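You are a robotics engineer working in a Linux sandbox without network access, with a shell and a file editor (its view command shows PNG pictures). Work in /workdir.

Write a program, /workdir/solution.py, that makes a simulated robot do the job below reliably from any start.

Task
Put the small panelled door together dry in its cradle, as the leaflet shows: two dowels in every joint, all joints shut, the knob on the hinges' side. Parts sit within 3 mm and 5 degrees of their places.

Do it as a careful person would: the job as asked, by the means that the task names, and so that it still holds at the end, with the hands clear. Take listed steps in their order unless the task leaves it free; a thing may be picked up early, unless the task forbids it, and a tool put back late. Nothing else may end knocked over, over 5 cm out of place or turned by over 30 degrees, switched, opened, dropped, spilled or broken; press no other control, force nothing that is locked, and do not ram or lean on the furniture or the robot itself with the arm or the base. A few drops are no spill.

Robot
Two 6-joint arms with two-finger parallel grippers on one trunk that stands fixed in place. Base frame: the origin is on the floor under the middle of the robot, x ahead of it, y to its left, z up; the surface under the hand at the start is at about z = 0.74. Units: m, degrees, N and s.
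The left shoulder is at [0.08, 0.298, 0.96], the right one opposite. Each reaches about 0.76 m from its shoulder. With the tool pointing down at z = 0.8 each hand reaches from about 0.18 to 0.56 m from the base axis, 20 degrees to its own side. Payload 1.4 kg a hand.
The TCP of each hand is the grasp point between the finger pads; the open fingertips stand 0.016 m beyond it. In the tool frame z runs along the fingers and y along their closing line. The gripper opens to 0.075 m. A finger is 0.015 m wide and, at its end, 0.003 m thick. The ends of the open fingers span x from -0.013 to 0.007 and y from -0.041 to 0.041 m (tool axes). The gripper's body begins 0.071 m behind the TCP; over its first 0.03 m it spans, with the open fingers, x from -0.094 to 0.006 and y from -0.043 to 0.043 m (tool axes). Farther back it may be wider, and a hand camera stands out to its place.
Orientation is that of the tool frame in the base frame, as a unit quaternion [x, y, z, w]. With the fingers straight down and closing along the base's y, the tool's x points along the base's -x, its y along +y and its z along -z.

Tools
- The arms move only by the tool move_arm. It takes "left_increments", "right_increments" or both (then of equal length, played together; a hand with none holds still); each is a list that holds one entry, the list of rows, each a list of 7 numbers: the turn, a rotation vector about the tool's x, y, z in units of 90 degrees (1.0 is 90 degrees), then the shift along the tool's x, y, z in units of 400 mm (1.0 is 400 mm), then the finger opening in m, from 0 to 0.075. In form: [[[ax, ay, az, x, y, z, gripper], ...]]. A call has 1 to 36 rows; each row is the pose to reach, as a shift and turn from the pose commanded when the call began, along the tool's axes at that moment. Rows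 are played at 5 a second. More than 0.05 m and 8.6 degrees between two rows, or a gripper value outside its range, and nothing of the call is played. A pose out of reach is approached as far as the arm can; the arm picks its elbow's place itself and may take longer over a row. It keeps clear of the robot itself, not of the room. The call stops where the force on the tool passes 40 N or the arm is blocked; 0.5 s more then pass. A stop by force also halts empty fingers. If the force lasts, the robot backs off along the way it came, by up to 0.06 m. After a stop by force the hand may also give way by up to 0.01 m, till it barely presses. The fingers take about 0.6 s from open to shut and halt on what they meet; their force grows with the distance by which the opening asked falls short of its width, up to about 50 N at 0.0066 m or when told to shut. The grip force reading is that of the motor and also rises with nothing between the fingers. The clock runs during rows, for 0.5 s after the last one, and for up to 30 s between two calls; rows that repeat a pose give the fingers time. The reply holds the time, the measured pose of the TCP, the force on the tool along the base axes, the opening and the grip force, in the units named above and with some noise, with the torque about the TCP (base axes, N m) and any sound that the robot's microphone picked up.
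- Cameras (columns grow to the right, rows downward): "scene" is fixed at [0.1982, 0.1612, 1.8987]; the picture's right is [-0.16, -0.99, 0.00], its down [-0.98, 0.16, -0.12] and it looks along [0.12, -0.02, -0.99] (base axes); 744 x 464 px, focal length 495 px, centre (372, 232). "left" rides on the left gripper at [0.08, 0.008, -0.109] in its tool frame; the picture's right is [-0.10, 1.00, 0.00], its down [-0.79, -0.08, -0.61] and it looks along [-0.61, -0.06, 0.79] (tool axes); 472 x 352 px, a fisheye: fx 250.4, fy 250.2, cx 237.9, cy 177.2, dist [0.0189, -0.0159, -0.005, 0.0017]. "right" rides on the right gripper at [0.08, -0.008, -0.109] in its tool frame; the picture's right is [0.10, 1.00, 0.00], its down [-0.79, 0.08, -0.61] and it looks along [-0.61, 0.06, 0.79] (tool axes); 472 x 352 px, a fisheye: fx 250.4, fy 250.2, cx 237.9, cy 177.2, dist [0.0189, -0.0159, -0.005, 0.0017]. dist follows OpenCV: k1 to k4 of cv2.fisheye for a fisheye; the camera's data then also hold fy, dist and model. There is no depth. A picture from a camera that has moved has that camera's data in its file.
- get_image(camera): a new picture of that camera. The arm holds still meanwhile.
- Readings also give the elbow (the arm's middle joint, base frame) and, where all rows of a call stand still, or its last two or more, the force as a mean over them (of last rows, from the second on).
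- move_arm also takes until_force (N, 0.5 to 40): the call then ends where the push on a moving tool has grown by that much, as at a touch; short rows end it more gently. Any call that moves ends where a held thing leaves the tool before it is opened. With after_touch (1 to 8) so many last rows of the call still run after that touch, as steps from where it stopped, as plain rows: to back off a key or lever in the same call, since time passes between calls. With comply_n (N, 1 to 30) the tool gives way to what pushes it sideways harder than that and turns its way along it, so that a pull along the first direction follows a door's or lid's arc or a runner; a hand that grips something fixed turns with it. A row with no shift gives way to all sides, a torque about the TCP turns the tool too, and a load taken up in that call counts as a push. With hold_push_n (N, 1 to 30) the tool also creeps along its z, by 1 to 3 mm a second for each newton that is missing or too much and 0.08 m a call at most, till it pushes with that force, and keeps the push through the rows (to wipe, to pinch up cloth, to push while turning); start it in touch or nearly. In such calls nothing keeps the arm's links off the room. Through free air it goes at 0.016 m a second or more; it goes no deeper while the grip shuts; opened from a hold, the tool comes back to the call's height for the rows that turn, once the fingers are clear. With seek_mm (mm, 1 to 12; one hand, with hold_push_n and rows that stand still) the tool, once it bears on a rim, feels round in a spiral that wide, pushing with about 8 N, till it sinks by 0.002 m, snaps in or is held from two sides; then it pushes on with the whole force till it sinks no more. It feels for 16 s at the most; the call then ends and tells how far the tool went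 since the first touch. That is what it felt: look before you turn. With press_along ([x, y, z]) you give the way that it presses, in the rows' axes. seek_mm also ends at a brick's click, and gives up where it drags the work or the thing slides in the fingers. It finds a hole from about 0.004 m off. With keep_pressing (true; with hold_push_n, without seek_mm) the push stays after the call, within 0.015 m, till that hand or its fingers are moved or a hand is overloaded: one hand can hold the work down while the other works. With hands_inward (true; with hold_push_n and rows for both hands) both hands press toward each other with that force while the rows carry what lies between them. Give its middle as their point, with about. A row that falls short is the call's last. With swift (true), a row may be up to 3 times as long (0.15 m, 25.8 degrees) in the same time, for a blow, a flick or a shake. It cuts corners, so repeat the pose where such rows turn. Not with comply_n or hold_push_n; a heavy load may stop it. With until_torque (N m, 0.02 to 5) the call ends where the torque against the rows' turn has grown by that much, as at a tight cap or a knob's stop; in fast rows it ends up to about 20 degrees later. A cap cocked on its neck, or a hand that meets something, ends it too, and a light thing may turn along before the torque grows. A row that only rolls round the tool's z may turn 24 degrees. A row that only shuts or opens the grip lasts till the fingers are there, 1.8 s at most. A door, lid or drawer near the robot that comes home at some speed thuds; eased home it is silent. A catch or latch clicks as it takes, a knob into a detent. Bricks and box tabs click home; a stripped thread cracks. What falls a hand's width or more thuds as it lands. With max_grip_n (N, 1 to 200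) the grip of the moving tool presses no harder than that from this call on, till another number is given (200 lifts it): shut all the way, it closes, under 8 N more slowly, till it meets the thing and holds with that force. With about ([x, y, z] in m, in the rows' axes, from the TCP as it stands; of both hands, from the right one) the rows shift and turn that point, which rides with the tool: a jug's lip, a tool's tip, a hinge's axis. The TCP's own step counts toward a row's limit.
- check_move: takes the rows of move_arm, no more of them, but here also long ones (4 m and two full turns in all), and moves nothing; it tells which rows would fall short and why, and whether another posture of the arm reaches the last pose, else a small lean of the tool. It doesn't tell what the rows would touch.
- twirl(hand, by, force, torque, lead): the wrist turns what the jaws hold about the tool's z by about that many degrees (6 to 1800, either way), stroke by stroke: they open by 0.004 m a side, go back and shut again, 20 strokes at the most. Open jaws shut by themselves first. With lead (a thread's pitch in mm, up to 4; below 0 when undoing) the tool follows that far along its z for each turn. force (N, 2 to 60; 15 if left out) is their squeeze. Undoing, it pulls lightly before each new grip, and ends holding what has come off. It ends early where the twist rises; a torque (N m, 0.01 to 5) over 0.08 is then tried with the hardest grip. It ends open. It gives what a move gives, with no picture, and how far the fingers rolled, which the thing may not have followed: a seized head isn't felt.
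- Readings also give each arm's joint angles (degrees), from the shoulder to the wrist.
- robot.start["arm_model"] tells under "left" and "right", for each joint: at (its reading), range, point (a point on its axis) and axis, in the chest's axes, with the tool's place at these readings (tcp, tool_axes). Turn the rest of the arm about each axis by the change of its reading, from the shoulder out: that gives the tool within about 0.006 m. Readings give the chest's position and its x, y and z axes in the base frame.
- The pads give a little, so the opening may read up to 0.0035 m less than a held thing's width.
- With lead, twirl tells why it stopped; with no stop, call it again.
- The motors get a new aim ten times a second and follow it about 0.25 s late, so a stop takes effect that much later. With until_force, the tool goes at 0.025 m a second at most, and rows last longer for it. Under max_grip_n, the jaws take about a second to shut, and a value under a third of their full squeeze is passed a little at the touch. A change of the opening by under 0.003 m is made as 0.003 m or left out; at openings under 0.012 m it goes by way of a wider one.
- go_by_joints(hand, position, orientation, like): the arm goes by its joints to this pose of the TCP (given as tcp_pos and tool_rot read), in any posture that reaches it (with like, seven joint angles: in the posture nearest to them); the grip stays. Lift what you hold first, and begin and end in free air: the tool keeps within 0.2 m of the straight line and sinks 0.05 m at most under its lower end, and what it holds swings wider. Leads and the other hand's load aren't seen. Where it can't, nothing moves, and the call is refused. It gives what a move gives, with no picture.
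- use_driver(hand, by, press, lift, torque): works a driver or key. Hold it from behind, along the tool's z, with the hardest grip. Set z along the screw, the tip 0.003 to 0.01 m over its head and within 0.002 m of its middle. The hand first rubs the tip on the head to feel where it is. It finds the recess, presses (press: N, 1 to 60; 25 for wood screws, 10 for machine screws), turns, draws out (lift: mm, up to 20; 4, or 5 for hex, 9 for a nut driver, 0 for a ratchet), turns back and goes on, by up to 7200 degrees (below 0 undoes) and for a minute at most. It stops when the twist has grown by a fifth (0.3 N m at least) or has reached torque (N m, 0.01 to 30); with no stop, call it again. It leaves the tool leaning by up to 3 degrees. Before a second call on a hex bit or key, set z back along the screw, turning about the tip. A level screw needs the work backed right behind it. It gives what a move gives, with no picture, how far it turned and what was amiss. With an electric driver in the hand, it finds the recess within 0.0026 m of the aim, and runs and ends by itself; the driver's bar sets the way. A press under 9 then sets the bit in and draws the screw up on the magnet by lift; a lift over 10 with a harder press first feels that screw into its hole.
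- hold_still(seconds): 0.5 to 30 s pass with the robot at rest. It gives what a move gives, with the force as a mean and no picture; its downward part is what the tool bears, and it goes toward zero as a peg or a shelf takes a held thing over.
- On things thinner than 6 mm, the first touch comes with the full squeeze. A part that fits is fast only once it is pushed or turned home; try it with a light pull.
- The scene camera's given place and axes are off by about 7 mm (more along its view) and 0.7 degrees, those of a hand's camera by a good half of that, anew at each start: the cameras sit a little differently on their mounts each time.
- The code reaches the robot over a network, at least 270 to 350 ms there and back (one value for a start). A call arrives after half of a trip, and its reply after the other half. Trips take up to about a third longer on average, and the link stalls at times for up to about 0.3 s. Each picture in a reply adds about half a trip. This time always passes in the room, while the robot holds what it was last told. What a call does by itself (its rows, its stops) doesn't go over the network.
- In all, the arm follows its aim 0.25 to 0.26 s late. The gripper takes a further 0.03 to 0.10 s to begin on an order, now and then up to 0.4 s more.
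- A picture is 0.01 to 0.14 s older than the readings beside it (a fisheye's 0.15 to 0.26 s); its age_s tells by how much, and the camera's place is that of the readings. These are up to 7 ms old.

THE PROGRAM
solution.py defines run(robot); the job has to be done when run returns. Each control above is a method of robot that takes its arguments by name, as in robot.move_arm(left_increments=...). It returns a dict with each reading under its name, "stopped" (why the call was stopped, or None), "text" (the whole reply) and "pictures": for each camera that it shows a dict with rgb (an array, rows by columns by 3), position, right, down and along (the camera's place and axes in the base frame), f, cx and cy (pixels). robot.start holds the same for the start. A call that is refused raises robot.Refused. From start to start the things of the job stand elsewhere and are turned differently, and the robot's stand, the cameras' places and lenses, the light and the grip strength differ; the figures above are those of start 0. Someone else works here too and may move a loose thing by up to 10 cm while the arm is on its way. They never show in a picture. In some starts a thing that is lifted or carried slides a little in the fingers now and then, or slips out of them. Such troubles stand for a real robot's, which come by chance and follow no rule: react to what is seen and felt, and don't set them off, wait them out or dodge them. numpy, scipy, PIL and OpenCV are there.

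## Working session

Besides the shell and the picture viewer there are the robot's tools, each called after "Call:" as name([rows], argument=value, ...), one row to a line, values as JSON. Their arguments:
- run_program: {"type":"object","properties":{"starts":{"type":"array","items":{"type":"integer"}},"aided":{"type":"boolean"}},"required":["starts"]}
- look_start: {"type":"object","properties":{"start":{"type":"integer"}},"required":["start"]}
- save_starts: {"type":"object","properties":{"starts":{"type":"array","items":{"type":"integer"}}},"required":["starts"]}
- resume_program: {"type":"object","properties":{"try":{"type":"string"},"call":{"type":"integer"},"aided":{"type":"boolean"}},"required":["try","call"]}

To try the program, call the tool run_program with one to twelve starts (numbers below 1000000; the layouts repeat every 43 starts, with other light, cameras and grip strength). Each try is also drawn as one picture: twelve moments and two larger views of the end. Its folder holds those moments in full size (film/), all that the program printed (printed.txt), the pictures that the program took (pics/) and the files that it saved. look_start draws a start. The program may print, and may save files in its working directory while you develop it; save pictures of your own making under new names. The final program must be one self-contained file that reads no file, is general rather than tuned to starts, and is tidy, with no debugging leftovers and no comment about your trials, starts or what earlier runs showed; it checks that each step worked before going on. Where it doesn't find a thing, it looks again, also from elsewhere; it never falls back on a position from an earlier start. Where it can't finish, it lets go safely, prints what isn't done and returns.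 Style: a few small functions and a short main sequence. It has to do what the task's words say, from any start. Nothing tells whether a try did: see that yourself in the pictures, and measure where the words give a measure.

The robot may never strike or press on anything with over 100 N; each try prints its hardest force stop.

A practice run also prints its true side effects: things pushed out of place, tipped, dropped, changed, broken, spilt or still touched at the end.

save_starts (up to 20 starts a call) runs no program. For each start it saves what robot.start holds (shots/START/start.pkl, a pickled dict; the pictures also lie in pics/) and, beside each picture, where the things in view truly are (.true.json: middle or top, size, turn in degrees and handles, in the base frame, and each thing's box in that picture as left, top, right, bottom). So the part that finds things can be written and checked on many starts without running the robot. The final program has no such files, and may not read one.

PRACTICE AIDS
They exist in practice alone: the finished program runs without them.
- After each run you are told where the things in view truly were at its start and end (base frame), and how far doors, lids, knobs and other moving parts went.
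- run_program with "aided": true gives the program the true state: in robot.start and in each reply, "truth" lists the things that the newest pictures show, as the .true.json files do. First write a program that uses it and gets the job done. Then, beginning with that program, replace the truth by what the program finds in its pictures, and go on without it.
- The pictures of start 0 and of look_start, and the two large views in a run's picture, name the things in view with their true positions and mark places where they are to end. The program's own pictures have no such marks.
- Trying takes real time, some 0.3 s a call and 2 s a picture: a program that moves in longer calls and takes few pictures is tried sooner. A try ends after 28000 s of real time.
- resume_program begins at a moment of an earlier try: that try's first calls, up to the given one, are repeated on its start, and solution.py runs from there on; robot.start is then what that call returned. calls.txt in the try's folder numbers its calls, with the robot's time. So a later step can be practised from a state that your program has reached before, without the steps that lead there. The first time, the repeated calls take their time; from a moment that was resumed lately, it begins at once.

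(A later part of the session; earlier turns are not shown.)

```bash
cd /workdir && cat src/g_work.py
```

```text
# ---------------------------------------------------------------- the work

SWAYS = {'dowel': (0, 0, 5), 'rail': (2.5, 0, 0), 'stile': (2, 0, 0)}
# Where else a panel is tried when it does not go in: x and y in mm, and a turn in degrees.
PANEL_DOUBTS = [(0, 0, 0), (0, 0, 0), (-1.3, 0, 0), (1.3, 0, 0), (0, -1.5, 0), (0, 1.5, 0), (0, 0, 1), (0, 0, -1)]


def sways(move):
    """The turns by which a part is rocked while it is pushed in."""
    return np.outer((0.6, 1, 0.6, -0.6, -1, -0.6) * 2, SWAYS[move.goal.family]) * DEG


class Job:
    """The two hands, the door as far as it is built, and the things that are still loose."""

    def __init__(self, robot):
        self.hands, self.busy = [Hand(robot, side) for side in ('left', 'right')], None
        self.door, self.loose, self.surveys, self.stale = list(CRADLE), [], 0, False
        self.steps = [LOWER_DOWELS, RAILS, PANELS, UPPER_DOWELS, [in_door('knob stile', 0, 177.5)]]

    @property
    def things(self):
        left = self.hands[0]
        return [*self.door, *self.loose, Thing('trunk', left.base @ inv(left.foot))]

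    def missing(self):
        """For each step that is not done, the places that are still empty."""
        steps = [[goal for goal in step if all(length(goal.at - t.at) > 8 * MM for t in self.door)] for step in self.steps]
        return [step for step in steps if step]

    # ------------------------------------------------------------ moving and looking

    def ceiling(self):
        """The height at which the hands pass over the loose things."""
        return 25 * MM + max(t.points()[:, 2].max() for t in [CRADLE[1], *self.loose] if t.kind != 'leaflet')

    def go(self, hand, T, height=None, opening=None):
        """Brings a hand to a pose over the tops of things, once the other is out of the way."""
        if self.busy not in (None, hand):
            self.park()
        self.busy = hand
        opening = hand.opening if opening is None else opening
        up, across, down = route(hand, T, Surroundings(self.things), height or self.ceiling(), opening)
        hand.travel(up, 0.025)
        hand.opening = opening
        hand.travel(across)
        hand.travel(down, 0.025)

    def park(self):
        if self.busy:
            self.go(self.busy, self.busy.tool_at(self.busy.parked()), HEADROOM)
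            self.busy = None

    def watch_from(self, hand, T, opening):
        """Brings a hand to rest at a pose, or as far above it as things demand."""
        around = Surroundings(self.things)
        while min(around.gap(hand.gripper(hand.tool_at(q := hand.near(T)), opening)), around.arm_gap(hand, q)) < 20 * MM:
            T = shifted(T, 15 * MM * UP)
        self.go(hand, T, HEADROOM, opening)
        hand.play_rows([hand.aim])

    def scene(self, view, hand):
        """All things, with what the hand holds."""
        return self.things + hand.body(view.gripper.T)[1:] * bool(hand.load)

    def picture(self, hand):
        """A picture from where a hand is; it is noted if two in a row show that a loose thing has gone."""
        for _ in range(2):
            view = hand.picture()
            if self.stale or not any(view.misses(thing, self.scene(view, hand)) for thing in self.loose):
                return view
            log('  GONE', REC.count, [(t.kind, t.at / MM) for t in self.loose if view.misses(t, self.scene(view, hand))]); snap('gone', view, self.loose)  # DEV
            hand.play_rows([hand.aim])
        self.stale = True
        return view

    def door_picture(self, hand):
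        """A picture that is placed by the door's edges, and what leads from true poses to those the arm reckons."""
        for needed in (0.55, 0.55, 0.35):
            view = self.picture(hand)
            reckoned = view.T
            fit = locate(view, self.door, self.scene(view, hand), spread(3, 3, 3, 0.5, 0.5, 0.5), (8, 6, 4, 3, 2, 1.5))
            log('  locate', offset(reckoned @ inv(hand.camera), view.gripper.T) / UNIT, round(fit.support, 2), fit.samples)  # DEV
            if fit.support > needed:
                return view, reckoned @ inv(view.T)
            snap('lost', view, self.door)  # DEV
            hand.play_rows([hand.aim])
        raise Trouble('the door does not show as it should')

    def survey(self):
        """Each hand looks round the bench and so learns where it stands; then the loose things are noted."""
        views, random = [], np.random.default_rng(self.surveys)
        self.park()
        for hand in self.hands:
            hand.go_by_joints(hand.parked())
        for hand in self.hands:
            if views and not self.surveys:
                hand.stands_beside(self.hands[0])
            own = []
            for k, (target, angles) in enumerate(LOOKOUTS[hand.side]):
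                elsewhere = random.uniform(-1, 1, 5) * (40, 40, 15, 5, 5) * bool(self.surveys)
                with suppress(NoWay):
                    T = lookout(hand, target + elsewhere[:2], angles + elsewhere[2:])
                    self.watch_from(hand, T, 0.075 if k in (0, 3, 7) else 0.02)
                    own.append(hand.picture())
                    hand.learn(own[-1], self.door)
            hand.review(own, self.door)
            log(hand.side, len(own), len(hand.sightings), hand.base[:3, 3] / MM, hand.model[6:12] / DEG)  # DEV
            views += own
        for view in views: snap('survey', view, [])  # DEV
        self.loose = take_stock(views, self.door, self.loose)
        self.surveys, self.stale = self.surveys + 1, False
        compare(self)  # DEV

    # ------------------------------------------------------------ taking things

    def sight_thing(self, move):
        """Looks at a thing from just above it; returns the tool pose, as the arm reckons it, at which to grip."""
        hand, thing, others = move.hand, move.thing, [t for t in self.things if t is not move.thing]
        around, leaning = Surroundings(others), 5 if 0.12 < abs(thing.T[2, 2]) < 0.992 else 0.3
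        opening = max(move.grip.width + move.grip.slack + np.array([22, 16, 10]) * MM, key=lambda opening: (
            min(around.gripper_gap(hand, move.start, opening, -1), 5 * MM), opening))
        rise = thing.points()[:, 2].max() + 18 * MM - hand.lowest(move.start)
        self.go(hand, shifted(move.start, rise * UP), opening=opening)
        for needed in (0.6, 0.25):
            view = self.picture(hand)
            fit = align([thing], [view], others, spread(4, 4, 0.7, leaning, leaning, 4), pose(p=thing.at), (9, 6, 4, 3, 2, 1.5))
            snap('hover', view, [Thing(thing.kind, fit.move @ thing.T)]); log('  hover', offset(thing.T, fit.move @ thing.T) / UNIT, round(fit.support, 2), fit.samples)  # DEV
            if not self.stale and (fit.support > needed or fit.samples < 15):
                thing.T = fit.move @ thing.T
                self.check_grooves(thing, view)
                return fit.move @ move.start
            hand.play_rows([hand.aim])
        raise Trouble(f'things round the {thing.kind} are not where they were')

    def check_grooves(self, thing, view):
        """Makes sure from close by that a rail is the one it was taken for, and is turned as it seemed."""
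        if any(thing.shades):
            kind, T = thing.kind, thing.T
            note_grooves(thing, [view], self.things)
            name_rails([t for t in self.loose if t.family == 'rail'], self.door)
            log('  shades', thing.kind, thing.shades * 100)  # DEV
            if thing.kind != kind or thing.T is not T:
                raise Trouble('the grooves of a rail are not where they seemed')

    def pick(self, move):
        hand, thing, start = move.hand, move.thing, self.sight_thing(move)
        opening = hand.opening
        hand.lower(start)
        hand.set_opening(0)
        log('  shut', round(hand.gap / MM, 1), offset(start, hand.tool) / UNIT)  # DEV
        if not -3.5 * MM < hand.gap - move.grip.width < 2 * MM:
            hand.set_opening(opening)
            raise Trouble(f'the fingers missed the {thing.kind}')
        self.loose.remove(thing)
        view = hand.picture()
        hand.load = Thing(thing.kind, inv(start) @ thing.T @ move.grip.tipping)
        hand.load.T[:3, 3] = (inv(hand.tool) @ start @ hand.load.T)[:3, 3] * (1, 0, 1) + hand.load.at * (0, 1, 0)
        self.check_load(hand, view, spread(1, 0.5, 0.5, 0.5, 0.5, 0.5), np.inf)

    def check_load(self, hand, view, sigma, margin):
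        """Notes how the thing sits in the fingers. It is taken to have slid if that fits the view better by a margin."""
        held, pivot = hand.body(view.gripper.T)[1], levelled(view.gripper.T)
        fit = align([held], [view], self.things, sigma, pivot, (3, 2, 1.5))
        log('  load', untwist(inv(pivot) @ fit.move @ pivot) / UNIT, round(fit.support, 2), fit.samples)  # DEV
        if fit.support + margin < 1:
            slide = search(view, view.open_edges(held, self.things), pivot, np.diag(spread(0.7, 0, 6, 0, 2.5, 0))[::2])
            slid = align([held], [view], self.things, spread(0.5, 0.5, 5, 0.4, 1.5, 0.4), pivot, move=slide)
            if slid.support > fit.support + margin: log('  SLID', untwist(inv(pivot) @ slid.move @ pivot) / UNIT, round(slid.support, 2))  # DEV
            fit = slid if slid.support > fit.support + margin else fit
        hand.load.T = inv(view.gripper.T) @ fit.move @ held.T
        snap('load', view, hand.body(view.gripper.T)[1:])  # DEV
        return fit.support

    def note_turn(self, hand, view):
        """Finds how far the thing has turned between the fingers."""
        pads, tried = view.gripper.T @ pose(p=(0, 0, 10 * MM)), []
        for turn in range(-60, 61, 10):
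            held = Thing(hand.load.kind, turned(view.gripper.T @ hand.load.T, pads[:3, 3], pads[:3, 1] * turn * DEG))
            fit = align([held], [view], self.things, spread(2, 0.5, 2, 0.4, 4, 0.4), pads, (6, 4, 3, 2, 1.5))
            tried.append((fit.support * (fit.samples > 15), inv(view.gripper.T) @ fit.move @ held.T))
        log('  TURNED', [round(s, 2) for s, _ in tried])  # DEV
        hand.load.T = max(tried, key=lambda pair: pair[0])[1]

    def inspect(self, hand, T):
        """Stops beside a pose where bare table shows behind the load's tip, and looks whether the load has slid."""
        around, T = Surroundings(self.things), shifted(T, max(0, self.ceiling() - hand.lowest(T)) * UP)

        def clutter(T):
            tip, eye = carry(T, hand.tip), carry(T, hand.camera[:3, 3])
            behind = tip + (tip - eye) * tip[2] / (eye - tip)[2]
            return (min(map(around.gap, hand.body(T))) < 12 * MM,
                    sum(around.hides(behind + np.array([x, y, 1]) * MM, tip) for x in (-12, 12) for y in (-25, 0, 25)))

        self.go(hand, min((shifted(T, (x * MM, y * MM, 0)) for x in (-70, -95, -120, 0) for y in (0, -40, 40)), key=clutter))
        view = self.picture(hand)
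        if self.check_load(hand, view, spread(0.5, 0.5, 0.8, 0.4, 1, 0.4), 0.02) < 0.45:
            self.note_turn(hand, view)
            raise Trouble(f'the {hand.load.kind} has turned in the fingers')

    # ------------------------------------------------------------ putting things in

    def seated(self, move):
        """The tool pose next to the planned one at which its load lies on the goal."""
        poses = move.goal.T @ SYMMETRIES[move.goal.kind] @ inv(move.hand.load.T)
        return poses[np.argmax((poses[:, :3, :3] * move.end[:3, :3]).sum((1, 2)))]

    def sight_goal(self, move, mouth):
        """The tool pose, as the arm reckons it, at which its load would be home, by what shows round a point."""
        hand = move.hand
        view, reckoning = self.door_picture(hand)
        self.check_load(hand, view, spread(0.3, 0.3, 0.3, 0.2, 0.2, 0.2), 0.12)
        sigma = spread(1.5, 1.5, 0.1, 0.1, 0.1, 0.3)
        seat = align(self.door[1:], [view], self.scene(view, hand), sigma, pose(p=mouth), radius=0.05)
        snap('goal', view, self.door + self.scene(view, hand)[-1:])  # DEV
        log('  seat', (carry(seat.move, mouth) - mouth) / MM, round(seat.support, 2), seat.samples)  # DEV
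        return reckoning @ seat.move @ self.seated(move)

    def line_up(self, move, tip, entry):
        """Brings a point of the load to just above where it goes in; returns the tool pose for the load's home.

        The entry leads from that pose to the one at which the load begins to go in.
        """
        hand = move.hand
        for visit in (self.inspect, self.go):
            home = self.seated(move)
            hand.tip = carry(inv(home), tip)
            visit(hand, shifted(entry @ home, 25 * MM * UP))
        for heights in ((19, 14, 10, 7), (5, 3.5, 2)):
            home = self.sight_goal(move, carry(entry, tip))
            hand.tip = carry(inv(self.seated(move)), tip)
            hand.steer(entry @ home, heights)
        return home

    def start_in(self, move):
        """Sets the load on where it goes in, until a light push sinks it; returns the tool pose for its home."""
        hand, way = move.hand, WAY_IN[move.goal.family]
        for doubt in (0, 0, -1.5, 1.5, -3, 3):
            doubt = doubt * MM * np.cross(move.end[:3, 1], UP)
            home = shifted(self.line_up(move, move.goal.foot(), pose(p=way * UP + doubt)), doubt)
            hand.steer(shifted(home, way * UP), (0.5, -1.5, -4))
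            if any(hand.press(home, force, sways(move) if force > 7 else ()) < way - sunk * MM
                   for force, sunk in ((7, 6), (13, 3), (16, 3), (19, 3))):
                return home
            hand.press(home, 0)
        raise Trouble(f'the {move.goal.kind} does not go in')

    def push_home(self, move, home):
        """Pushes ever harder, rocking the load, until it sinks no more."""
        hand, left = move.hand, move.hand.above(home)
        for force in (12, 16, 19, 22, 25, 28, 28, 28)[move.goal.kind == 'dowel':]:
            was, left = left, hand.press(home, force, sways(move))
            if force > 12 and left < 1.5 * MM and was - left < MM:
                break
        for force in (8, 0):
            hand.press(home, force)

    @staticmethod
    def panel_pose(move, depth, doubt=(0, 0, 0)):
        """Leads from a panel's home to where the lower corner that the camera sees is so many mm in; gives that corner.

        The panel goes in rolled and leaning, this corner first, and is righted farther down.
        """
        side, askew = np.sign(move.end[1, 0]), np.interp(depth, (14, 30), (1, 0))
        corner = move.goal.foot() + (0, side * 43 * MM, 0)
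        x, y, yaw = askew * np.add(doubt, (-0.7, np.interp(depth, (2, 7), (-2.2, 0.3)), 0))
        tilted = turned(np.eye(4), corner, np.array([-4.5 * side * askew, -3 * askew, side * yaw]) * DEG)
        return shifted(tilted, np.array([x, side * y, -depth]) * MM + WAY_IN['panel'] * UP), corner

    def feed_panel(self, move, home, depths, doubt=(0, 0, 0)):
        """Feeds a panel down its grooves through depths in mm, as far as the grip allows. Did it keep up?"""
        for depth in sorted({min(depth, 121 - move.grip.short / MM) for depth in depths}):
            stage = self.panel_pose(move, depth, doubt)[0] @ home
            move.hand.steer(stage, [0])
            log('  feed', depth, (carry(move.hand.tool, move.hand.tip) - carry(stage, move.hand.tip)) / MM, offset(stage, move.hand.tool)[3:] / DEG)  # DEV
            if move.hand.above(stage) > (5 + depth / 20) * MM:
                return False
        return True

    def start_panel(self, move):
        """Brings a panel well into its grooves; returns the tool pose for its home."""
        for doubt in PANEL_DOUBTS:
            entry, corner = self.panel_pose(move, 0, doubt)
            home = self.line_up(move, corner, entry)
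            if self.feed_panel(move, home, (*range(0, 15, 2), 21, 30, 45, 65, 85, 102), doubt):
                return home
            depths = np.arange(WAY_IN['panel'] - move.hand.above(home), -25 * MM, -8 * MM) / MM
            move.hand.glide([self.panel_pose(move, depth, doubt)[0] @ home for depth in depths], 4 * MM)
        raise Trouble('the panel does not go in')

    def let_go(self, move):
        """Opens the fingers as far as there is room."""
        hand, around = move.hand, Surroundings(self.things)
        hand.load, hand.tip = None, np.zeros(3)
        openings = np.maximum(move.grip.width + np.array([18, 12, 6]) * MM, 13 * MM)
        hand.set_opening(max(openings, key=lambda o: (min(around.gap(hand.gripper(opening=o), -1), 3 * MM), o)))

    def drive_home(self, move, home):
        """Brings a part that has gone in all the way home and lets it go."""
        try:
            self.feed_panel(move, home, (109, 115, 121)) if move.goal.kind == 'panel' else self.push_home(move, home)
        finally:
            self.let_go(move)
            self.door.append(move.goal)

    def set_down(self, move):
        hand, home = move.hand, self.seated(move)
        hand.tip = carry(inv(home), move.goal.foot())
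        self.go(hand, shifted(home, 30 * MM * UP))
        hand.steer(home, (22, 14, 8, 4, 1, -2, -4))
        rest = Thing(move.goal.kind, shifted(move.goal.T, (carry(hand.tool, hand.tip) - move.goal.foot()) * (1, 1, 0)))
        log('  set down', offset(home, hand.tool) / UNIT)  # DEV
        self.let_go(move)
        self.loose.append(rest)

    def carry_out(self, move):
        """Makes a move; what does not get there is put back."""
        log(describe(move, sum(self.steps, [])))  # DEV
        try:
            self.pick(move)
            if not any(move.goal in step for step in self.steps):
                self.inspect(move.hand, shifted(move.end, 30 * MM * UP))
                return self.set_down(move)
            self.drive_home(move, self.start_panel(move) if move.goal.kind == 'panel' else self.start_in(move))
        except Trouble:
            log('  trouble in a move:', sys.exc_info()[1])  # DEV
            move.hand.relax()
            if move.hand.load:
                self.set_down(Planner(self.hands, self.things).aside(move))
            raise

    # ------------------------------------------------------------ the steps

    def build(self, goals):
        """Fills the empty places of one step."""
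        for _ in range(2 * len(goals) + 8):
            if self.stale:
                self.survey()
            self.carry_out(next_move(self.hands, self.things, self.loose, goals))
            checkpoint(self)  # DEV
            if not (goals := [goal for goal in goals if goal not in self.door]):
                return
        raise Trouble(f'no {goals[0].family} gets to its place')

    def check_door(self):
        """Looks at the door from the side. Parts that stand proud are pushed home, those that are gone struck off."""
        for _ in range(4):
            hand, views = min(self.hands, key=lambda hand: abs(hand.base[1, 3])), []
            top = max(part.points()[:, 2].max() for part in self.door)
            for y in (-70 * MM, 70 * MM):
                self.watch_from(hand, pose(pointing(0, 15 * DEG), (-45 * MM, y, top + 45 * MM)), 0.075)
                views.append(self.door_picture(hand)[0])
            seen = {part: seen_in_door(part, views, self.things) for part in self.door[2:]}
            for view in views: snap('door', view, self.door)  # DEV
            self.door = CRADLE + [part for part in seen if seen[part]]
            if len(self.door) < len(seen) + 2:
                raise Trouble('a part has come out of the door')
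            proud = [part for part in seen
                     if (seen[part].points() - part.points())[:, 2].max() > (4 if part.kind == 'panel' else 2) * MM]
            if not proud:
                return
            for part in proud:
                self.press_again(part, seen[part])
        raise Trouble(f'the {proud[0].kind} does not go home')

    def press_again(self, goal, part):
        """Takes hold of a part that stands proud, a slanting stile near its high end, and pushes it home."""
        grips, high = GRIPS[part.family], np.clip(5 * part.T[2, 1], -0.1, 0.1)
        if part.family == 'stile' and abs(high) > 0.05:
            grips = [replace(grip, T=shifted(grip.T, (0, high - grip.T[1, 3], 0))) for grip in grips]
        self.door.remove(goal)
        self.loose.append(part)
        try:
            move = Planner(self.hands, self.things).in_place(part, grips, goal)
            if move.hand is None:
                raise NoWay(f'no hand gets at the {part.kind}')
            log('AGAIN', describe(move, [goal]))  # DEV
            self.pick(move)
        except Trouble:
            self.loose.remove(part)
            self.door.append(goal)
            raise
        home = self.seated(move)
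        move.hand.tip = carry(inv(home), goal.foot() + (0, high * (part.family == 'stile'), 0))
        self.drive_home(move, shifted(home, (move.hand.tool - home)[:3, 3] * (1, 1, 0)))


def work(job, patience=10):
    """Goes through the leaflet's steps; after a trouble it looks round anew and goes on."""
    for troubles in range(patience + 1):
        try:
            if troubles or not job.surveys:
                job.survey()
                checkpoint(job)  # DEV
            while True:
                if len(job.door) > len(CRADLE):
                    job.check_door()
                if not job.missing():
                    return
                job.build(job.missing()[0])
        except Trouble as trouble:
            log('TROUBLE', trouble, '@', REC.count)  # DEV
            print(f'Trouble: {trouble}.')
            if any(hand.load for hand in job.hands):
                return
            for hand in job.hands:
                hand.relax()
```

```bash
cd /workdir && cat src/f_plan.py src/d_survey.py; sed -n 355,374p src/a_geom.py
```

```text
# ---------------------------------------------------------------- planning

def in_door(kind, y, z, T=np.eye(4)):
    return Thing(kind, shifted(T, np.array([0, y, z]) * MM))


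LOWER_DOWELS, UPPER_DOWELS = ([in_door('dowel', y, z) for y in HOLES] for z in (STILE_TOP, RAIL_TOP))
RAILS = [in_door('end rail', -125, 100), in_door('middle rail', 0, 100), in_door('end rail', 125, 100, HALF_TURN)]
PANELS = [in_door('panel', y, 99) for y in (-62.5, 62.5)]


@dataclass(eq=False)
class Grip:
    """The tool's pose in a thing's frame, the thing's width, how unhandy that is, and how short of home it lets go.

    A slanting grip needs slack between the open fingers, and gives the thing a tipping as they shut.
    """
    T: np.ndarray
    width: float
    cost: float
    short: float
    slack: float = 0.0
    tipping: np.ndarray = field(default_factory=pose)


def make_grip(point, yaw, pitch, width, cost, pad=(0, 0, 0), short=0):
    """The grip that lays a point of the pads on a point of the thing, in mm and degrees."""
    R = pointing(yaw * DEG, pitch * DEG)
    return Grip(pose(R, (point - R @ pad) * MM), width * MM, cost, short * MM)


def slanting_grip(y, way):
    """A grip for a stile that lies close to something: the fingers tip it away, over its lower edge."""
    tipping = turned(np.eye(4), np.array([way * 12, 0, -22.5]) * MM, (0, way * 22 * DEG, 0))
    return replace(make_grip((0, y, 16), np.sign(y) * 90, 0, 24, WEAK), slack=23 * MM, tipping=tipping)


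# Grips that cost this much serve only to move things about on the table.
WEAK = 8
GRIPS = {
    'dowel': [make_grip((0, 0, 12), 0, p, 10, abs(p - 20) / 15, (0, 0, 9)) for p in (20, 8, 32, 44, -5, -20)]
    + [make_grip((0, 0, 10), 0, 53, 10, 5, (0, 0, 12.5)), make_grip((0, 0, 12), 0, -46, 10, 6, (3.5, 0, 13.5))]
    + [make_grip((0, 0, z), 0, p, 10, WEAK, (2, 0, 12.5)) for p, z in [(60, 16), *product((70, 90, -70), (0, 13))]],
    'rail': [make_grip((0, 0, 42), yaw, p, width, abs(p - 15) / 15 + (width < 30), (-3, 0, 0))
             for yaw, width in ((0, 50), (90, 24), (180, 50), (270, 24)) for p in (15, 0, 28, 40, 52, 64, -15, -46)]
    + [make_grip((0, 0, 0), yaw, 90, width, WEAK, (0, 0, 8)) for yaw, width in ((0, 50), (90, 24), (180, 50), (270, 24))],
    'panel': [make_grip((0, y, 60 - depth), 90, p, 5, abs(p - 8) / 30 + depth / 30 + abs(y) / 40)
              for p in range(-16, 25, 8) for y in (0, -12, 12) for depth in (15, 30, 45, 55)]
    + [make_grip((0, 0, 20), 90, 32, 5, 2.5)]
    + [make_grip((0, y, 42), 90, p, 5, 3 + short / 10, short=short)
       for p, short in ((-24, 14), (-32, 24), (-40, 36)) for y in (0, -12, -24)],
    'stile': [make_grip((0, side * y, 2), side * 90, p, 24, abs(p) / 30 + y / 20)
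              for side in (1, -1) for p in range(-45, 46, 15) for y in (26, 38, 50)]
    + [slanting_grip(y, way) for y in (-26, 26) for way in (1, -1)],
}
FLIPS = [np.eye(4), pose(ry(np.pi))]
SYMMETRIES = {
    'dowel': np.array([flip @ pose(rz(yaw * DEG)) for flip in FLIPS for yaw in range(0, 360, 15)]),
    'end rail': np.array(FLIPS),
    'middle rail': np.array(FLIPS + [HALF_TURN @ flip for flip in FLIPS]),
    'panel': np.array([np.eye(4), HALF_TURN]),
    'knob stile': np.array([np.eye(4)]),
}
RESTS = {
    'dowel': [resting('dowel', [0]), resting('dowel', range(0, 180, 45), ry(90 * DEG))],
    'rail': [resting('rail', range(0, 360, 45)), resting('rail', range(0, 360, 45), ry(90 * DEG))],
    'panel': [],
    'stile': [resting('knob stile', range(0, 360, 20))],
}


class Surroundings:
    """The table and things that a hand has to keep clear of."""

    def __init__(self, things):
        self.parts = [(t.points(), t.solids()) for t in things]
        self.bounds = np.array([(points.min(0), points.max(0)) for points, _ in self.parts])

    def near(self, points, margin):
        near = (points.min(0) - margin < self.bounds[:, 1]) & (self.bounds[:, 0] < points.max(0) + margin)
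        return [self.parts[k] for k in np.flatnonzero(near.all(1))]

    def gap(self, thing, table=-1.5 * MM):
        points, solids = thing.points(), thing.solids()
        gaps = [points[:, 2].min() - table, 30 * MM]
        for their_points, their_solids in self.near(points, 30 * MM):
            gaps += [distance(their_solids, points).min(), distance(solids, their_points).min()]
        return min(gaps)

    def gripper_gap(self, hand, T, opening, table=-1.5 * MM):
        """The gap to the gripper at a pose, also as the robot reads it: it keeps that pose off its own trunk."""
        gap = self.gap(hand.gripper(T, opening), table)
        if (T[:3, 3] - hand.base[:3, 3])[0] < 0.25:
            gap = min(gap, TRUNK.gap(hand.gripper(hand.foot @ forward(hand.joints_for(T)), opening), -1) - 2 * MM)
        return gap

    def arm_gap(self, hand, q):
        """The gap to the wrist and the forearm."""
        _, _, elbow, wrist, centre, _ = carry(hand.base, links(q)[1])
        points = np.vstack([np.linspace(centre, wrist, 3), np.linspace(wrist, elbow, 7)])
        return min([30 * MM] + [distance(solids, points).min() - 42 * MM for _, solids in self.near(points, 70 * MM)])

    def hides(self, point, eye):
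        return any(hidden(eye, point[None], solids, 0)[0] for _, solids in self.near(np.array([point, eye]), 0))


TRUNK = Surroundings([Thing('trunk', np.eye(4))])


def approach_cost(hand, T, thing, opening, around, way, short):
    """How unhandy it is to bring the gripper straight down from a way above a pose at a thing to short of it."""
    pivot = thing.foot() + way * UP
    top, lean = hand.within_reach(shifted(T, (way + 4 * MM) * UP), pivot, 9 if thing.kind == 'panel' else 3)
    if top is None:
        return np.inf
    gap = around.arm_gap(hand, hand.joints_for(T))
    for height in np.linspace(short, way + 20 * MM, 4):
        gap = min(gap, around.gripper_gap(hand, shifted(T, height * UP), opening))
        if gap < 0.5 * MM:
            return np.inf
    return lean + 8 * MM / gap + 4 * around.hides(pivot + 5 * MM * UP, (hand.tool_at(top) @ hand.camera)[:3, 3])


def best_approach(hand, thing, hold, opening, around, way, short=0.0):
    """The cost and pose of the handiest way to bring the tool to a pose in a thing's frame."""
    poses = thing.T @ SYMMETRIES[thing.kind] @ hold
    q = inverse(inv(hand.base) @ poses) - hand.model[6:12]
    costs = 6 * DEG / room(q).clip(1e-6) + (q[:, 4] ** 2 + 0.4 * q[:, 5] ** 2) + 20 * poses[:, 2, 1] ** 2
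    costs += ((-45 * DEG - q[:, 2]).clip(0) / (10 * DEG)) ** 2
    costs[(room(q) < 2 * DEG) | (poses[:, 2, 2] > -0.4) | (abs(poses[:, 2, 1]) > 0.4)] = np.inf
    best = np.inf, None
    for k in np.argsort(costs):
        if costs[k] >= best[0]:
            break
        cost = costs[k] + approach_cost(hand, poses[k], thing, opening, around, way, short)
        best = min(best, (cost, poses[k]), key=lambda pair: pair[0])
    return best


@dataclass
class Move:
    """A hand takes a thing in a grip and brings it to a pose."""
    cost: float = np.inf
    hand: Hand = None
    thing: Thing = None
    grip: Grip = None
    start: np.ndarray = None
    end: np.ndarray = None
    goal: Thing = None


WAY_IN = {'dowel': 20 * MM, 'rail': 20 * MM, 'panel': 116 * MM, 'stile': 20 * MM}
WAY_OUT = {'dowel': 20 * MM, 'rail': 20 * MM, 'panel': 30 * MM, 'stile': 20 * MM}


class Planner:
    """Plans moves among things as they now stand."""

    def __init__(self, hands, things):
        self.hands, self.things = hands, things
        self.around = lru_cache(None)(lambda moved: Surroundings([t for t in things if t is not moved]))
        self.take, self.put = lru_cache(None)(self.take), lru_cache(None)(self.put)

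    def take(self, hand, thing, grip):
        return best_approach(hand, thing, grip.tipping @ grip.T, grip.width + grip.slack + 10 * MM, self.around(thing),
                             WAY_OUT[thing.family])

    def put(self, hand, goal, grip):
        return best_approach(hand, goal, grip.T, max(grip.width + 6 * MM, 13 * MM), self.around(None),
                             WAY_IN[goal.family], grip.short)

    def holds(self, grips):
        return product(sorted(grips, key=lambda grip: grip.cost), self.hands)

    def in_place(self, thing, grips=None, goal=None):
        """The handiest way to take hold of a thing where it is."""
        best = Move()
        for grip, hand in self.holds(grips or GRIPS[thing.family]):
            if grip.cost + 0.5 > best.cost:
                break
            take, start = self.take(hand, thing, grip)
            if grip.cost + take < best.cost:
                best = Move(grip.cost + take, hand, thing, grip, start, start, goal)
        return best

    def direct(self, thing, goal, limit=WEAK):
        """The handiest move of a thing to a goal, in a grip that costs less than a limit."""
        best = Move()
        for grip, hand in self.holds(GRIPS[thing.family]):
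            if grip.cost + 1 > min(best.cost, limit):
                break
            take, start = self.take(hand, thing, grip)
            if grip.cost + take < best.cost:
                put, end = self.put(hand, goal, grip)
                if grip.cost + put + take < best.cost:
                    best = Move(grip.cost + put + take, hand, thing, grip, start, end, goal)
        return best

    def free_places(self, thing, rests):
        """The thing as it could rest on the table, beginning with the places that both arms reach best."""
        chest = self.hands[0].base @ inv(self.hands[0].foot)
        spots = carry(chest, [(x, y, 0.74) for x in np.arange(0.26, 0.52, 0.03) for y in np.arange(-0.48, 0.49, 0.04)])
        for spot, (R, z) in product(sorted(spots, key=lambda spot: length(spot - carry(chest, (0.35, 0, 0.74)))), rests):
            place = Thing(thing.kind, pose(R, (*spot[:2], z)))
            if place.points()[:, 0].min() > -0.24 and self.around(thing).gap(place, -np.inf) > 25 * MM:
                yield place

    def aside(self, move):
        """The move that brings what a hand holds back to where it was, or else to a free place."""
        grip = replace(move.grip, T=inv(move.hand.load.T))
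        for place in [move.thing, *self.free_places(move.thing, sum(RESTS[move.thing.family], []))]:
            cost, end = self.put(move.hand, place, replace(grip, short=0))
            if cost < 25:
                return replace(move, end=end, goal=place)
        raise NoWay(f'there is no room for the {move.thing.kind}')

    def roundabout(self, thing, goals, coming=()):
        """The move to a place on the table from which a thing gets on best, when other things have come."""
        others, best, least = [t for t in self.things if t is not thing], Move(), np.inf
        now, later = Planner(self.hands, others), Planner(self.hands, [*others, *coming])
        for rests in RESTS[thing.family]:
            for place in islice(self.free_places(thing, rests), 25 * len(rests)):
                move = now.direct(thing, place, least)
                if move.cost < least:
                    onward = min(later.direct(place, goal, min(least - move.cost, WEAK)).cost for goal in goals)
                    onward = min(onward, 40 + min(later.in_place(place).cost, 30))
                    if move.cost + onward < least:
                        best, least = move, move.cost + onward
            if best.hand:
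                break
        return best


def next_move(hands, things, loose, goals):
    """The handiest move of a loose part to one of the goals, else towards them.

    Parts that the rails and panels would shut in go first, and dowels of that sort are moved away in time.
    """
    if sum(thing.family == goals[0].family for thing in loose) < len(goals):
        raise Trouble(f'a {goals[0].family} is missing')
    coming = [part for part in RAILS + PANELS if part not in things]
    now, later = Planner(hands, things), Planner(hands, things + coming)
    urge = {t: min(later.in_place(t).cost, 40) for t in loose if t.family in ('dowel', goals[0].family)}
    if goals == RAILS:
        for dowel in (t for t in urge if t.kind == 'dowel' and urge[t] > now.in_place(t).cost + 6):
            if (move := now.roundabout(dowel, UPPER_DOWELS[::2], coming)).hand:
                return move
    pairs = [(thing, goal) for thing in urge for goal in goals if thing.kind == goal.kind]
    def rank(move):
        if goals[0].kind != 'panel' or move.hand is None:
            return move.cost - 2 * urge.get(move.thing, 0)
        then = Planner(hands, [t for t in things if t is not move.thing] + [move.goal])
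        return move.cost + min([99] + [then.direct(t, goal).cost for t, goal in pairs if t != move.thing and goal != move.goal])

    move = min((now.direct(*pair) for pair in pairs), default=Move(), key=rank)
    for thing in sorted(dict(pairs), key=urge.get):
        if move.hand is None:
            move = now.roundabout(thing, [goal for goal in goals if goal.kind == thing.kind])
    if move.hand is None:
        raise NoWay(f'no {goals[0].family} is within reach')
    return move


def route(hand, goal, around, height, opening):
    """Three legs of readings that lead to a pose: straight up, across at a height or over what is higher, and down."""
    def gap(q):
        return min(around.arm_gap(hand, q), *map(around.gap, hand.body(hand.tool_at(q), opening)))

    def rise(T, margin):
        """How far a pose must rise to be clear."""
        lift = max(0, height - hand.lowest(T))
        while gap(q := hand.near(shifted(T, lift * UP))) < margin or hand.lowest(hand.tool_at(q)) < height - 3 * MM:
            lift += 10 * MM
        return lift

    def climb(T, lift):
        return [hand.near(shifted(T, z * UP)) for z in np.linspace(0, lift, 2 + int(lift / (20 * MM)))]

    ends, ways = (hand.tool, goal), []
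    lifts = np.array([rise(T, 12 * MM) for T in ends])
    first, last = (hand.near(shifted(T, lift * UP)) for T, lift in zip(ends, lifts))
    shares = np.linspace(0, 1, 4 + int(abs(last - first).max() / (4 * DEG)))
    for inward in (0, 0.06, 0.12, 0.18):
        with suppress(NoWay):
            poses = [shifted(hand.tool_at(first + share * (last - first)), (-inward * np.sin(np.pi * share), 0, 0))
                     for share in shares]
            more = np.r_[0, [rise(T, 29 * MM if abs(last - first).max() > 8 * DEG else 10 * MM) for T in poses[1:-1]], 0]
            more = ndimage.maximum_filter1d(more, 3)
            across = np.array([hand.near(shifted(T, lift * UP)) for T, lift in zip(poses, more)])
            least = min(map(gap, np.vstack([across, (across[1:] + across[:-1]) / 2])))
            log('    route', inward, lifts / MM, more / MM, 'least %.0f' % (least / MM))  # DEV
            radii = [length(forward(q)[:2, 3]) for q in across]
            if least > 8 * MM and min(radii) > min(0.135, radii[0], radii[-1]) - 5 * MM:
                ways.append((more.max() + inward / 2, more[[0, -1]] + lifts, across))
                if more.max() < 35 * MM:
                    break
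    if not ways:
        raise NoWay(f'the {hand.side} hand has no free way')
    _, lifts, across = min(ways, key=lambda way: way[0])
    up, down = (climb(T, lift) if lift > MM else [] for T, lift in zip(ends, lifts))
    return up[1:], list(across[1:]), down[-2::-1]

# ---------------------------------------------------------------- the survey

HEADROOM = 0.165
# Where each hand looks from: a point on the bench, and the tool's yaw, pitch and roll in degrees.
LOOKOUTS = {
    'left': [((0, 0), (-25, -10, 0)), ((0, -60), (-90, -5, 0)), ((0, 30), (-85, -15, 25)), ((-90, 60), (-50, -15, -12)),
             ((0, 20), (70, -25, 0)), ((60, 200), (0, 5, 10)), ((150, 120), (-35, 20, 0)),
             ((-60, 300), (-70, -15, -10)), ((-100, 330), (10, -25, 0)), ((120, 430), (20, 20, 0)),
             ((100, 300), (85, -10, -30)), ((-80, 470), (75, 0, 0)), ((60, 480), (60, 15, 0))],
    'right': [((0, -160), (20, -10, 0)), ((0, -60), (90, -5, 0)), ((20, -60), (85, -20, -25)),
              ((-90, -150), (45, -15, 12)), ((0, -330), (80, -20, -20)), ((150, -120), (35, 20, 0)),
              ((80, -280), (0, 5, -10)), ((-80, -380), (-15, -25, 0)), ((80, -480), (-25, 15, 0)),
              ((30, -330), (-80, -20, 20)), ((-100, -470), (-75, 0, 0)), ((30, -500), (-55, 10, 0))],
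}


def lookout(hand, target, angles):
    """A pose that aims the camera at a point of the bench from above all things, or as near to that as the arm gets."""
    R, height = pointing(*angles * DEG), HEADROOM + 15 * MM
    sight = R @ (-0.5, 0, 0.866)
    eye = np.array([*target, 0]) * MM + sight * (height + 0.12) / sight[2]
    place = eye - R @ hand.mount[:3, 3]
    place[2] = max(place[2], height - (gripper_shape(75).points @ R[2]).min())
    outward = (place - hand.base[:3, 3]) * (1, 1, 0)
    for back in sorted(np.arange(-0.2, 0.4, 0.01), key=abs):
        T = pose(R, place - back * outward / length(outward))
        if room(q := hand.joints_for(T)) > 4 * DEG and length(forward(q)[:2, 3]) > 0.15:
            return T
    raise NoWay(f'the {hand.side} arm does not reach its lookout')
    def at(self):
        return self.T[:3, 3]

    def solids(self):
        return self.shape.solids @ inv(self.T)

    def points(self):
        return carry(self.T, self.shape.points)

    def foot(self):
        """The point under its middle that is as low as any of it."""
        return np.r_[self.at[:2], self.points()[:, 2].min()]

    def edges(self, eye):
        """Its edge samples that face an eye: rows of point and direction."""
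        edges, T = self.shape.edges, facing(self.kind, self.T, eye)
        if self.kind != 'gripper':
            edges = edges[~hidden(carry(inv(T), eye), edges[:, :3], self.shape.solids, -0.7 * MM)]
        edges = np.c_[carry(T, edges[:, :3]), edges[:, 3:] @ T[:3, :3].T]
        return np.vstack([edges, Thing('knob', T @ KNOB).edges(eye)]) if self.kind == 'knob stile' else edges
```

```bash
cd /workdir && cat src/b_see.py; cat exp/dev.py exp/all.py exp/r.py
```

```text
# ---------------------------------------------------------------- pictures

class View:
    """A picture with its camera's pose T, and the gripper that shows in it."""

    def __init__(self, picture, T, gripper):
        self.rgb, self.T, self.gripper = np.asarray(picture['rgb']), T, gripper
        self.focal = np.array([picture['f'], picture['fy']])
        self.centre = np.array([picture['cx'], picture['cy']])
        self.fisheye = picture['dist']

    @property
    def eye(self):
        return self.T[:3, 3]

    def move(self, T):
        """Gives the camera another pose; its gripper goes with it."""
        self.gripper.T = T @ inv(self.T) @ self.gripper.T
        self.T = T

    @cached_property
    def tones(self):
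        """Brightness and red minus blue, in linear light."""
        light = cv2.GaussianBlur((self.rgb.astype(np.float32) / 255 + 0.02) ** 2, (0, 0), 0.6)
        return np.dstack([light.mean(-1), 1.3 * (light[..., 0] - light[..., 2])])

    @cached_property
    def warmth(self):
        """Near zero on the blue table, a third on grey things and over a half on wood."""
        colour = cv2.GaussianBlur(self.rgb.astype(np.float32), (0, 0), 0.7) + 6
        warmth = np.log(colour[..., 0] / colour[..., 2])
        return warmth - min(np.percentile(warmth, 8), -0.2)

    def strange_wood(self, known):
        """One where wood shows on the table that belongs to no known thing."""
        table = np.zeros(self.warmth.shape, np.uint8)
        cv2.fillPoly(table, [self.project(rectangle(-251, 411, -601, 598, 0, 20)[:, :3]).astype(np.int32)], 1)
        for thing in known:
            outline = cv2.convexHull(self.project(thing.points()).round().astype(np.int32))
            cv2.fillPoly(table, [outline], 0)
            cv2.polylines(table, [outline], True, 0, 3)
        return table * (self.warmth > 0.5)

    def misses(self, thing, things):
        """Does bare table show where a thing should?"""
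        points = (0.7 * thing.points() + 0.3 * thing.at)[::1 + len(thing.shape.points) // 60]
        seen = self.clear(points, [t for t in things if t is not thing])
        blue = cv2.erode((self.warmth < 0.15).astype(np.uint8), np.ones((7, 7)))
        return seen.mean() > 0.4 and sample(blue, self.project(points[seen])).mean() > 0.5

    def slopes(self, leeway):
        """Eight pictures, one under the other: how surely an edge of each direction lies within so many pixels."""
        du, dv = np.gradient(self.tones, axis=(1, 0))
        slopes = np.dstack([length(du * np.cos(a) + dv * np.sin(a)) for a in np.arange(8) * np.pi / 8])
        steepest = slopes.max(-1, keepdims=True) + 1e-9
        slopes = np.clip(8 * steepest / self.tones[..., :1] ** 0.75 - 0.4, 0, 1) * (slopes / steepest) ** 6
        slopes = cv2.dilate(slopes.astype(np.float32), np.ones((2 * leeway - 1,) * 2))
        slopes = cv2.GaussianBlur(slopes, (0, 0), leeway / 2)
        return np.vstack(np.moveaxis(105 + 150 * slopes - 105 * slopes.mean(-1, keepdims=True), -1, 0)).round().astype(np.uint8)

    def match(self, uv, run, slopes):
        """How well edges run by these pixels in these directions."""
        layer = np.round(np.arctan2(run[..., 0], -run[..., 1]) / np.pi * 8) % 8
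        return (sample(slopes, uv + layer[..., None] * (0, len(self.rgb))) / 150 - 0.7) * self.shows(uv)

    def project(self, points, T=None):
        T = self.T if T is None else T
        local = (points - T[..., None, :3, 3]) @ T[..., :3, :3]
        off_axis = np.maximum(np.hypot(local[..., 0], local[..., 1]), 1e-9)
        angle = np.minimum(np.arctan2(off_axis, local[..., 2]), 1.5)
        radius = angle * np.polyval([*self.fisheye[::-1], 1], angle ** 2)
        return local[..., :2] * (radius / off_axis)[..., None] * self.focal + self.centre

    def shows(self, uv):
        inside = np.all((uv > 4) & (uv < np.array(self.rgb.shape[1::-1]) - 5), axis=-1)
        return inside & (length(uv - self.centre) < 255)

    def clear(self, points, things):
        """Which points the view shows, past these things and its own gripper."""
        clear = self.shows(self.project(points))
        solids = np.concatenate([self.gripper.shape.seen @ inv(self.gripper.T)] + [t.solids() for t in things])
        points = points[clear]
        points = points + (self.eye - points) * (2.5 * MM / length(self.eye - points))[:, None]
        clear[clear] = ~hidden(self.eye, points, solids, 0.8 * MM)
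        return clear

    def open_edges(self, thing, others):
        """The thing's edge samples that this view can see."""
        edges = thing.edges(self.eye)
        if thing.kind == 'gripper':
            return edges
        return edges[self.clear(edges[:, :3], [t for t in others if t is not thing])]

    def find_edges(self, points, directions, reach):
        """Per edge sample: pixels that it moves across per metre, pixels to the edge found, and its strength."""
        uv = self.project(points)
        rates = np.stack([self.project(points + 1e-4 * axis) - uv for axis in np.eye(3)], -1) / 1e-4
        along = (rates @ directions[..., None])[..., 0]
        along /= length(along)[:, None] + 1e-9
        across, steps = along[:, ::-1] * [1, -1], np.arange(-reach - 1, reach + 1.01, 0.5)
        strip = uv[:, None] + steps[:, None] * across[:, None]
        profile = sum(sample(self.tones, strip + k * along[:, None], cv2.INTER_CUBIC) for k in (-1, 0, 1)) / 3
        slope = 4 * length(profile[:, 2:] - profile[:, :-2]) / profile[..., 0].mean(1)[:, None].clip(1e-3) ** 0.75
        before, here, after, steps = slope[:, :-2], slope[:, 1:-1], slope[:, 2:], steps[2:-2]
        peaks = here * ((here >= before) & (here > after))
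        best = np.arange(len(uv)), (np.minimum(peaks, 1 + 0.2 * peaks) * np.exp(-1.5 * (steps / reach) ** 2)).argmax(1)
        fine = (before - after)[best] / np.minimum((before - 2 * here + after)[best], -1e-6)
        return (across[:, None] @ rates)[:, 0], steps[best[1]] + 0.25 * fine.clip(-1, 1), peaks[best]


def sample(image, uv, how=cv2.INTER_LINEAR):
    if not uv.size:
        return np.zeros(uv.shape[:-1] + image.shape[2:])
    rows = np.resize(uv.astype(np.float32), (uv.size // 1024 + 1, 512, 2))
    found = cv2.remap(image, rows, None, how, borderMode=cv2.BORDER_REPLICATE)
    return found.reshape(-1, *image.shape[2:])[:uv.size // 2].reshape(uv.shape[:-1] + image.shape[2:])


@dataclass
class Fit:
    move: np.ndarray
    information: np.ndarray
    support: float
    samples: int


def spread(*sigmas):
    """Standard deviations of a pose, from three in mm and three in degrees."""
    return np.maximum(np.array(sigmas, float), 1e-3) * ([MM] * 3 + [DEG] * 3)


def align(group, views, others, sigma, pivot=None, reaches=(4, 3, 2, 1.5), radius=np.inf, move=np.eye(4)):
    """Finds how a group of things must move for its edges to fit the views: by about sigma, in the pivot's axes.

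    Only the edges within a radius of the pivot count. They are first sought where the given move takes them.
    """
    pivot = group[0].T if pivot is None else pivot
    seen = [(view, np.vstack([view.open_edges(thing, others) for thing in group])) for view in views]
    seen = [(view, edges[near]) for view, edges in seen if (near := length(edges[:, :3] - pivot[:3, 3]) < radius).any()]
    x = untwist(inv(pivot) @ move @ pivot)
    if not seen:
        return Fit(move, np.zeros((6, 6)), 0.0, 0)
    for reach in reaches:
        found = []
        for view, edges in seen:
            points = carry(move, edges[:, :3])
            rates, gap, strength = view.find_edges(points, edges[:, 3:] @ move[:3, :3].T, reach)
            turning = np.cross(points - carry(pivot, x[:3]), rates)
            found.append(np.c_[rates @ pivot[:3, :3], turning @ pivot[:3, :3], gap, strength])
        found = np.vstack(found)
        J, gap, trust = found[:, :6], found[:, 6], np.clip(2 * found[:, 7] - 0.4, 0, 1)
        step = np.zeros(6)
        for width in (0.8, 0.5, 0.3, 0.25):
            weight = 4 * trust / (1 + ((gap - J @ step) / (width * reach)) ** 2) ** 2
            information = J.T @ (weight[:, None] * J)
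            step = np.linalg.solve(information + np.diag(sigma ** -2.0), J.T @ (weight * gap) - x / sigma ** 2)
        x += step
        move = pivot @ twist(x) @ inv(pivot)
    return Fit(move, information, np.mean(trust * (abs(gap - J @ step) < 0.6)), len(gap))


def locate(view, landmarks, others, sigma, reaches=(4, 3, 2, 1.5)):
    """Corrects a view's pose by the edges of things whose places are known."""
    fit = align(landmarks, [view], others, sigma, view.T, reaches)
    view.move(inv(fit.move) @ view.T)
    return fit


CRADLE = [Thing('cradle', np.eye(4)), Thing('hinge stile', pose(p=(0, 0, 22.5 * MM)))]


def search(view, edges, pivot, doubt):
    """The move that lays edges best on a picture's, among random mixtures of the rows of doubt in the pivot's axes."""
    edges = edges[::1 + len(edges) // 300]
    run = view.project(edges[:, :3] + 1e-4 * edges[:, 3:]) - view.project(edges[:, :3])
    random, mixtures = np.random.default_rng(0), np.zeros((1, len(doubt)))
    for count, scale, leeway in ((1500, 1.3, 5), (500, 0.35, 4), (350, 0.2, 2), (250, 0.1, 1)):
        mixtures = np.resize(mixtures, (count * len(doubt), len(doubt)))
        mixtures[30:] += scale * random.normal(size=mixtures[30:].shape)
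        moves = pivot @ twists(mixtures @ doubt) @ inv(pivot)
        slopes = view.slopes(leeway)
        score = np.concatenate([view.match(view.project(carry(part, edges[:, :3])), run, slopes).mean(1)
                                for part in np.array_split(moves, 3 * len(doubt))])
        order = np.argsort(0.003 * (mixtures ** 2).sum(1) - score)[:30]
        mixtures = mixtures[order]
    return moves[order[0]]


def camera_pose(picture):
    axes = np.array([picture['right'], picture['down'], picture['along']]).T
    return pose(Rotation.from_matrix(axes).as_matrix(), picture['position'])


# ---------------------------------------------------------------- development harness
import pickle, time, sys, traceback, json, resource
LOG = open('log.txt', 'w')
UNIT = np.array([MM] * 3 + [DEG] * 3)
np.set_printoptions(precision=1, suppress=True, linewidth=200)
REC = None
LIMIT = 1250
def log(*a):
    print(*[str(x).replace('\n', '') if isinstance(x, np.ndarray) else x for x in a], file=LOG, flush=True)

class Recorder:
    def __init__(self, robot, first=0):
        global REC
        self.robot, self.count, self.truth, self.time = robot, first, None, 0
        self.start, self.Refused, REC = robot.start, robot.Refused, self
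    def __getattr__(self, name):
        def call(**kw):
            self.count += 1
            if self.count > LIMIT: raise RuntimeError('call limit')
            reply = getattr(self.robot, name)(**kw)
            self.truth, self.time = reply.get('truth', self.truth), reply.get('time', self.time)
            if 'truth' in reply and name == 'get_image': watch(reply['truth'])
            if reply.get('stopped') or 'ound' in reply.get('text', ''): log('   !!', self.count, reply['text'][:300].replace('\n', ' '))
            return reply
        return call

SEEN = []
NAMES = {'fluted dowel': 'dowel', 'twin-grooved rail': 'middle rail', 'plywood door panel': 'panel', 'slotted block': 'stand', 'dowel holder': 'rack'}
JOB = None
def watch(truth):
    for t in truth:
        kind, c = NAMES.get(t['name'], t['name']), np.array(t['centre'])
        if kind in SHAPES and not any(k == kind and length(c - p) < 0.003 for k, p in SEEN):
            tips = [(h.foot @ forward(h.q))[:3, 3] for h in JOB.hands if h.load] if JOB else []
            if not any(length(c - p) < 0.12 for p in tips):
                if JOB and JOB.surveys: log('  truth new', REC.count, kind, c * 1000, t['yaw'], t['tilt'])
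                SEEN.append((kind, c))
def compare(job):
    log('stock', [(t.kind[:3], *(t.at / MM).round().astype(int).tolist(), *([round(np.arccos(min(1, abs(t.T[2, 2]))) / DEG)] if abs(t.T[2, 2]) < .99 else [])) for t in job.loose], len(job.loose), 'dowels', sum(t.kind == 'dowel' for t in job.loose))

SNAPS = open('snaps.pkl', 'wb')
def snap(tag, view, things):
    ok, png = cv2.imencode('.png', view.rgb)
    pickle.dump(dict(tag=tag, call=REC.count, truth=REC.truth, things=[(t.kind, t.T.copy()) for t in things],
                     view=dict(rgb=png, T=view.T, focal=view.focal, centre=view.centre, fisheye=view.fisheye, gripper=(view.gripper.T, view.gripper.opening))), SNAPS)
    SNAPS.flush()

def checkpoint(job):
    th = lambda ts: [(t.kind, t.T, 0, t.shades) for t in ts]
    hands = [{k: v for k, v in h.__dict__.items() if k not in ('robot', 'reply', 'sightings', 'load')} | dict(sightings=list(h.sightings.items()), load=h.load and (h.load.kind, h.load.T)) for h in job.hands]
    more = {k: v for k, v in job.__dict__.items() if k not in ('hands', 'busy', 'door', 'loose', 'steps')}
    pickle.dump(dict(hands=hands, busy=job.busy and job.busy.side, door=th(job.door[2:]), loose=th(job.loose), more=more), open(f'state_{REC.count}.pkl', 'wb'))
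    log('== checkpoint', REC.count, 't=%.0f' % REC.time, 'rss', resource.getrusage(0).ru_maxrss // 1024, 'cpu %.0f' % time.process_time())

def restore(robot, run, call):
    S = pickle.load(open(f'/workdir/runs/{run}/state_{call}.pkl', 'rb'))
    job = Job(Recorder(robot, call))
    for h, d in zip(job.hands, S['hands']):
        h.__dict__.update(d); h.sightings = {(*v['q'], *v['torques'], *v['lag']) if isinstance(v, dict) else v: s for v, s in d.get('sightings', [])}; h.load = d['load'] and Thing(*d['load'])
        if h.side == S['busy']: job.busy = h
    job.door += [min(sum(job.steps, []), key=lambda g: length(g.at - T[:3, 3])) for _, T, *_ in S['door']]; job.loose = [Thing(*t) for t in S['loose']]
    job.surveys = 1; job.__dict__.update(S['more'])
    global JOB; JOB = job
    return job

def angles(T):
    z = T[:3, 2]; return 'yaw %.0f pitch %.0f' % (np.arctan2(-T[0, 1], T[1, 1]) / DEG, np.arctan2(-T[2, 0], -T[2, 2]) / DEG)
def describe(m, goals):
    return f'MOVE @{REC.count} {m.hand.side} {m.thing.kind} {m.thing.at / MM} {angles(m.start)} -> {"" if m.goal in goals else "table "}{m.goal.at / MM} {angles(m.end)} cost {m.cost:.1f}'

def guarded(f):
    def run(robot):
        try:
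            f(robot)
        except Exception:
            log(traceback.format_exc()); print(traceback.format_exc().splitlines()[-1])
    return run

@guarded
def run(robot):
    global JOB
    JOB = job = Job(Recorder(robot))
    work(job, 2)
    job.park()
    log('END', [[g.kind for g in s] for s in job.missing()]); print('missing', sum(map(len, job.missing())), 'surveys', job.surveys)

@guarded
def run(robot):
    job = restore(robot, RUN, CALL); job.stale = False
    work(job, 1)
    job.park()
    log('END', [[g.kind for g in s] for s in job.missing()]); print('missing', sum(map(len, job.missing())), 'surveys', job.surveys)
RUN, CALL = '036_start18', 613
```

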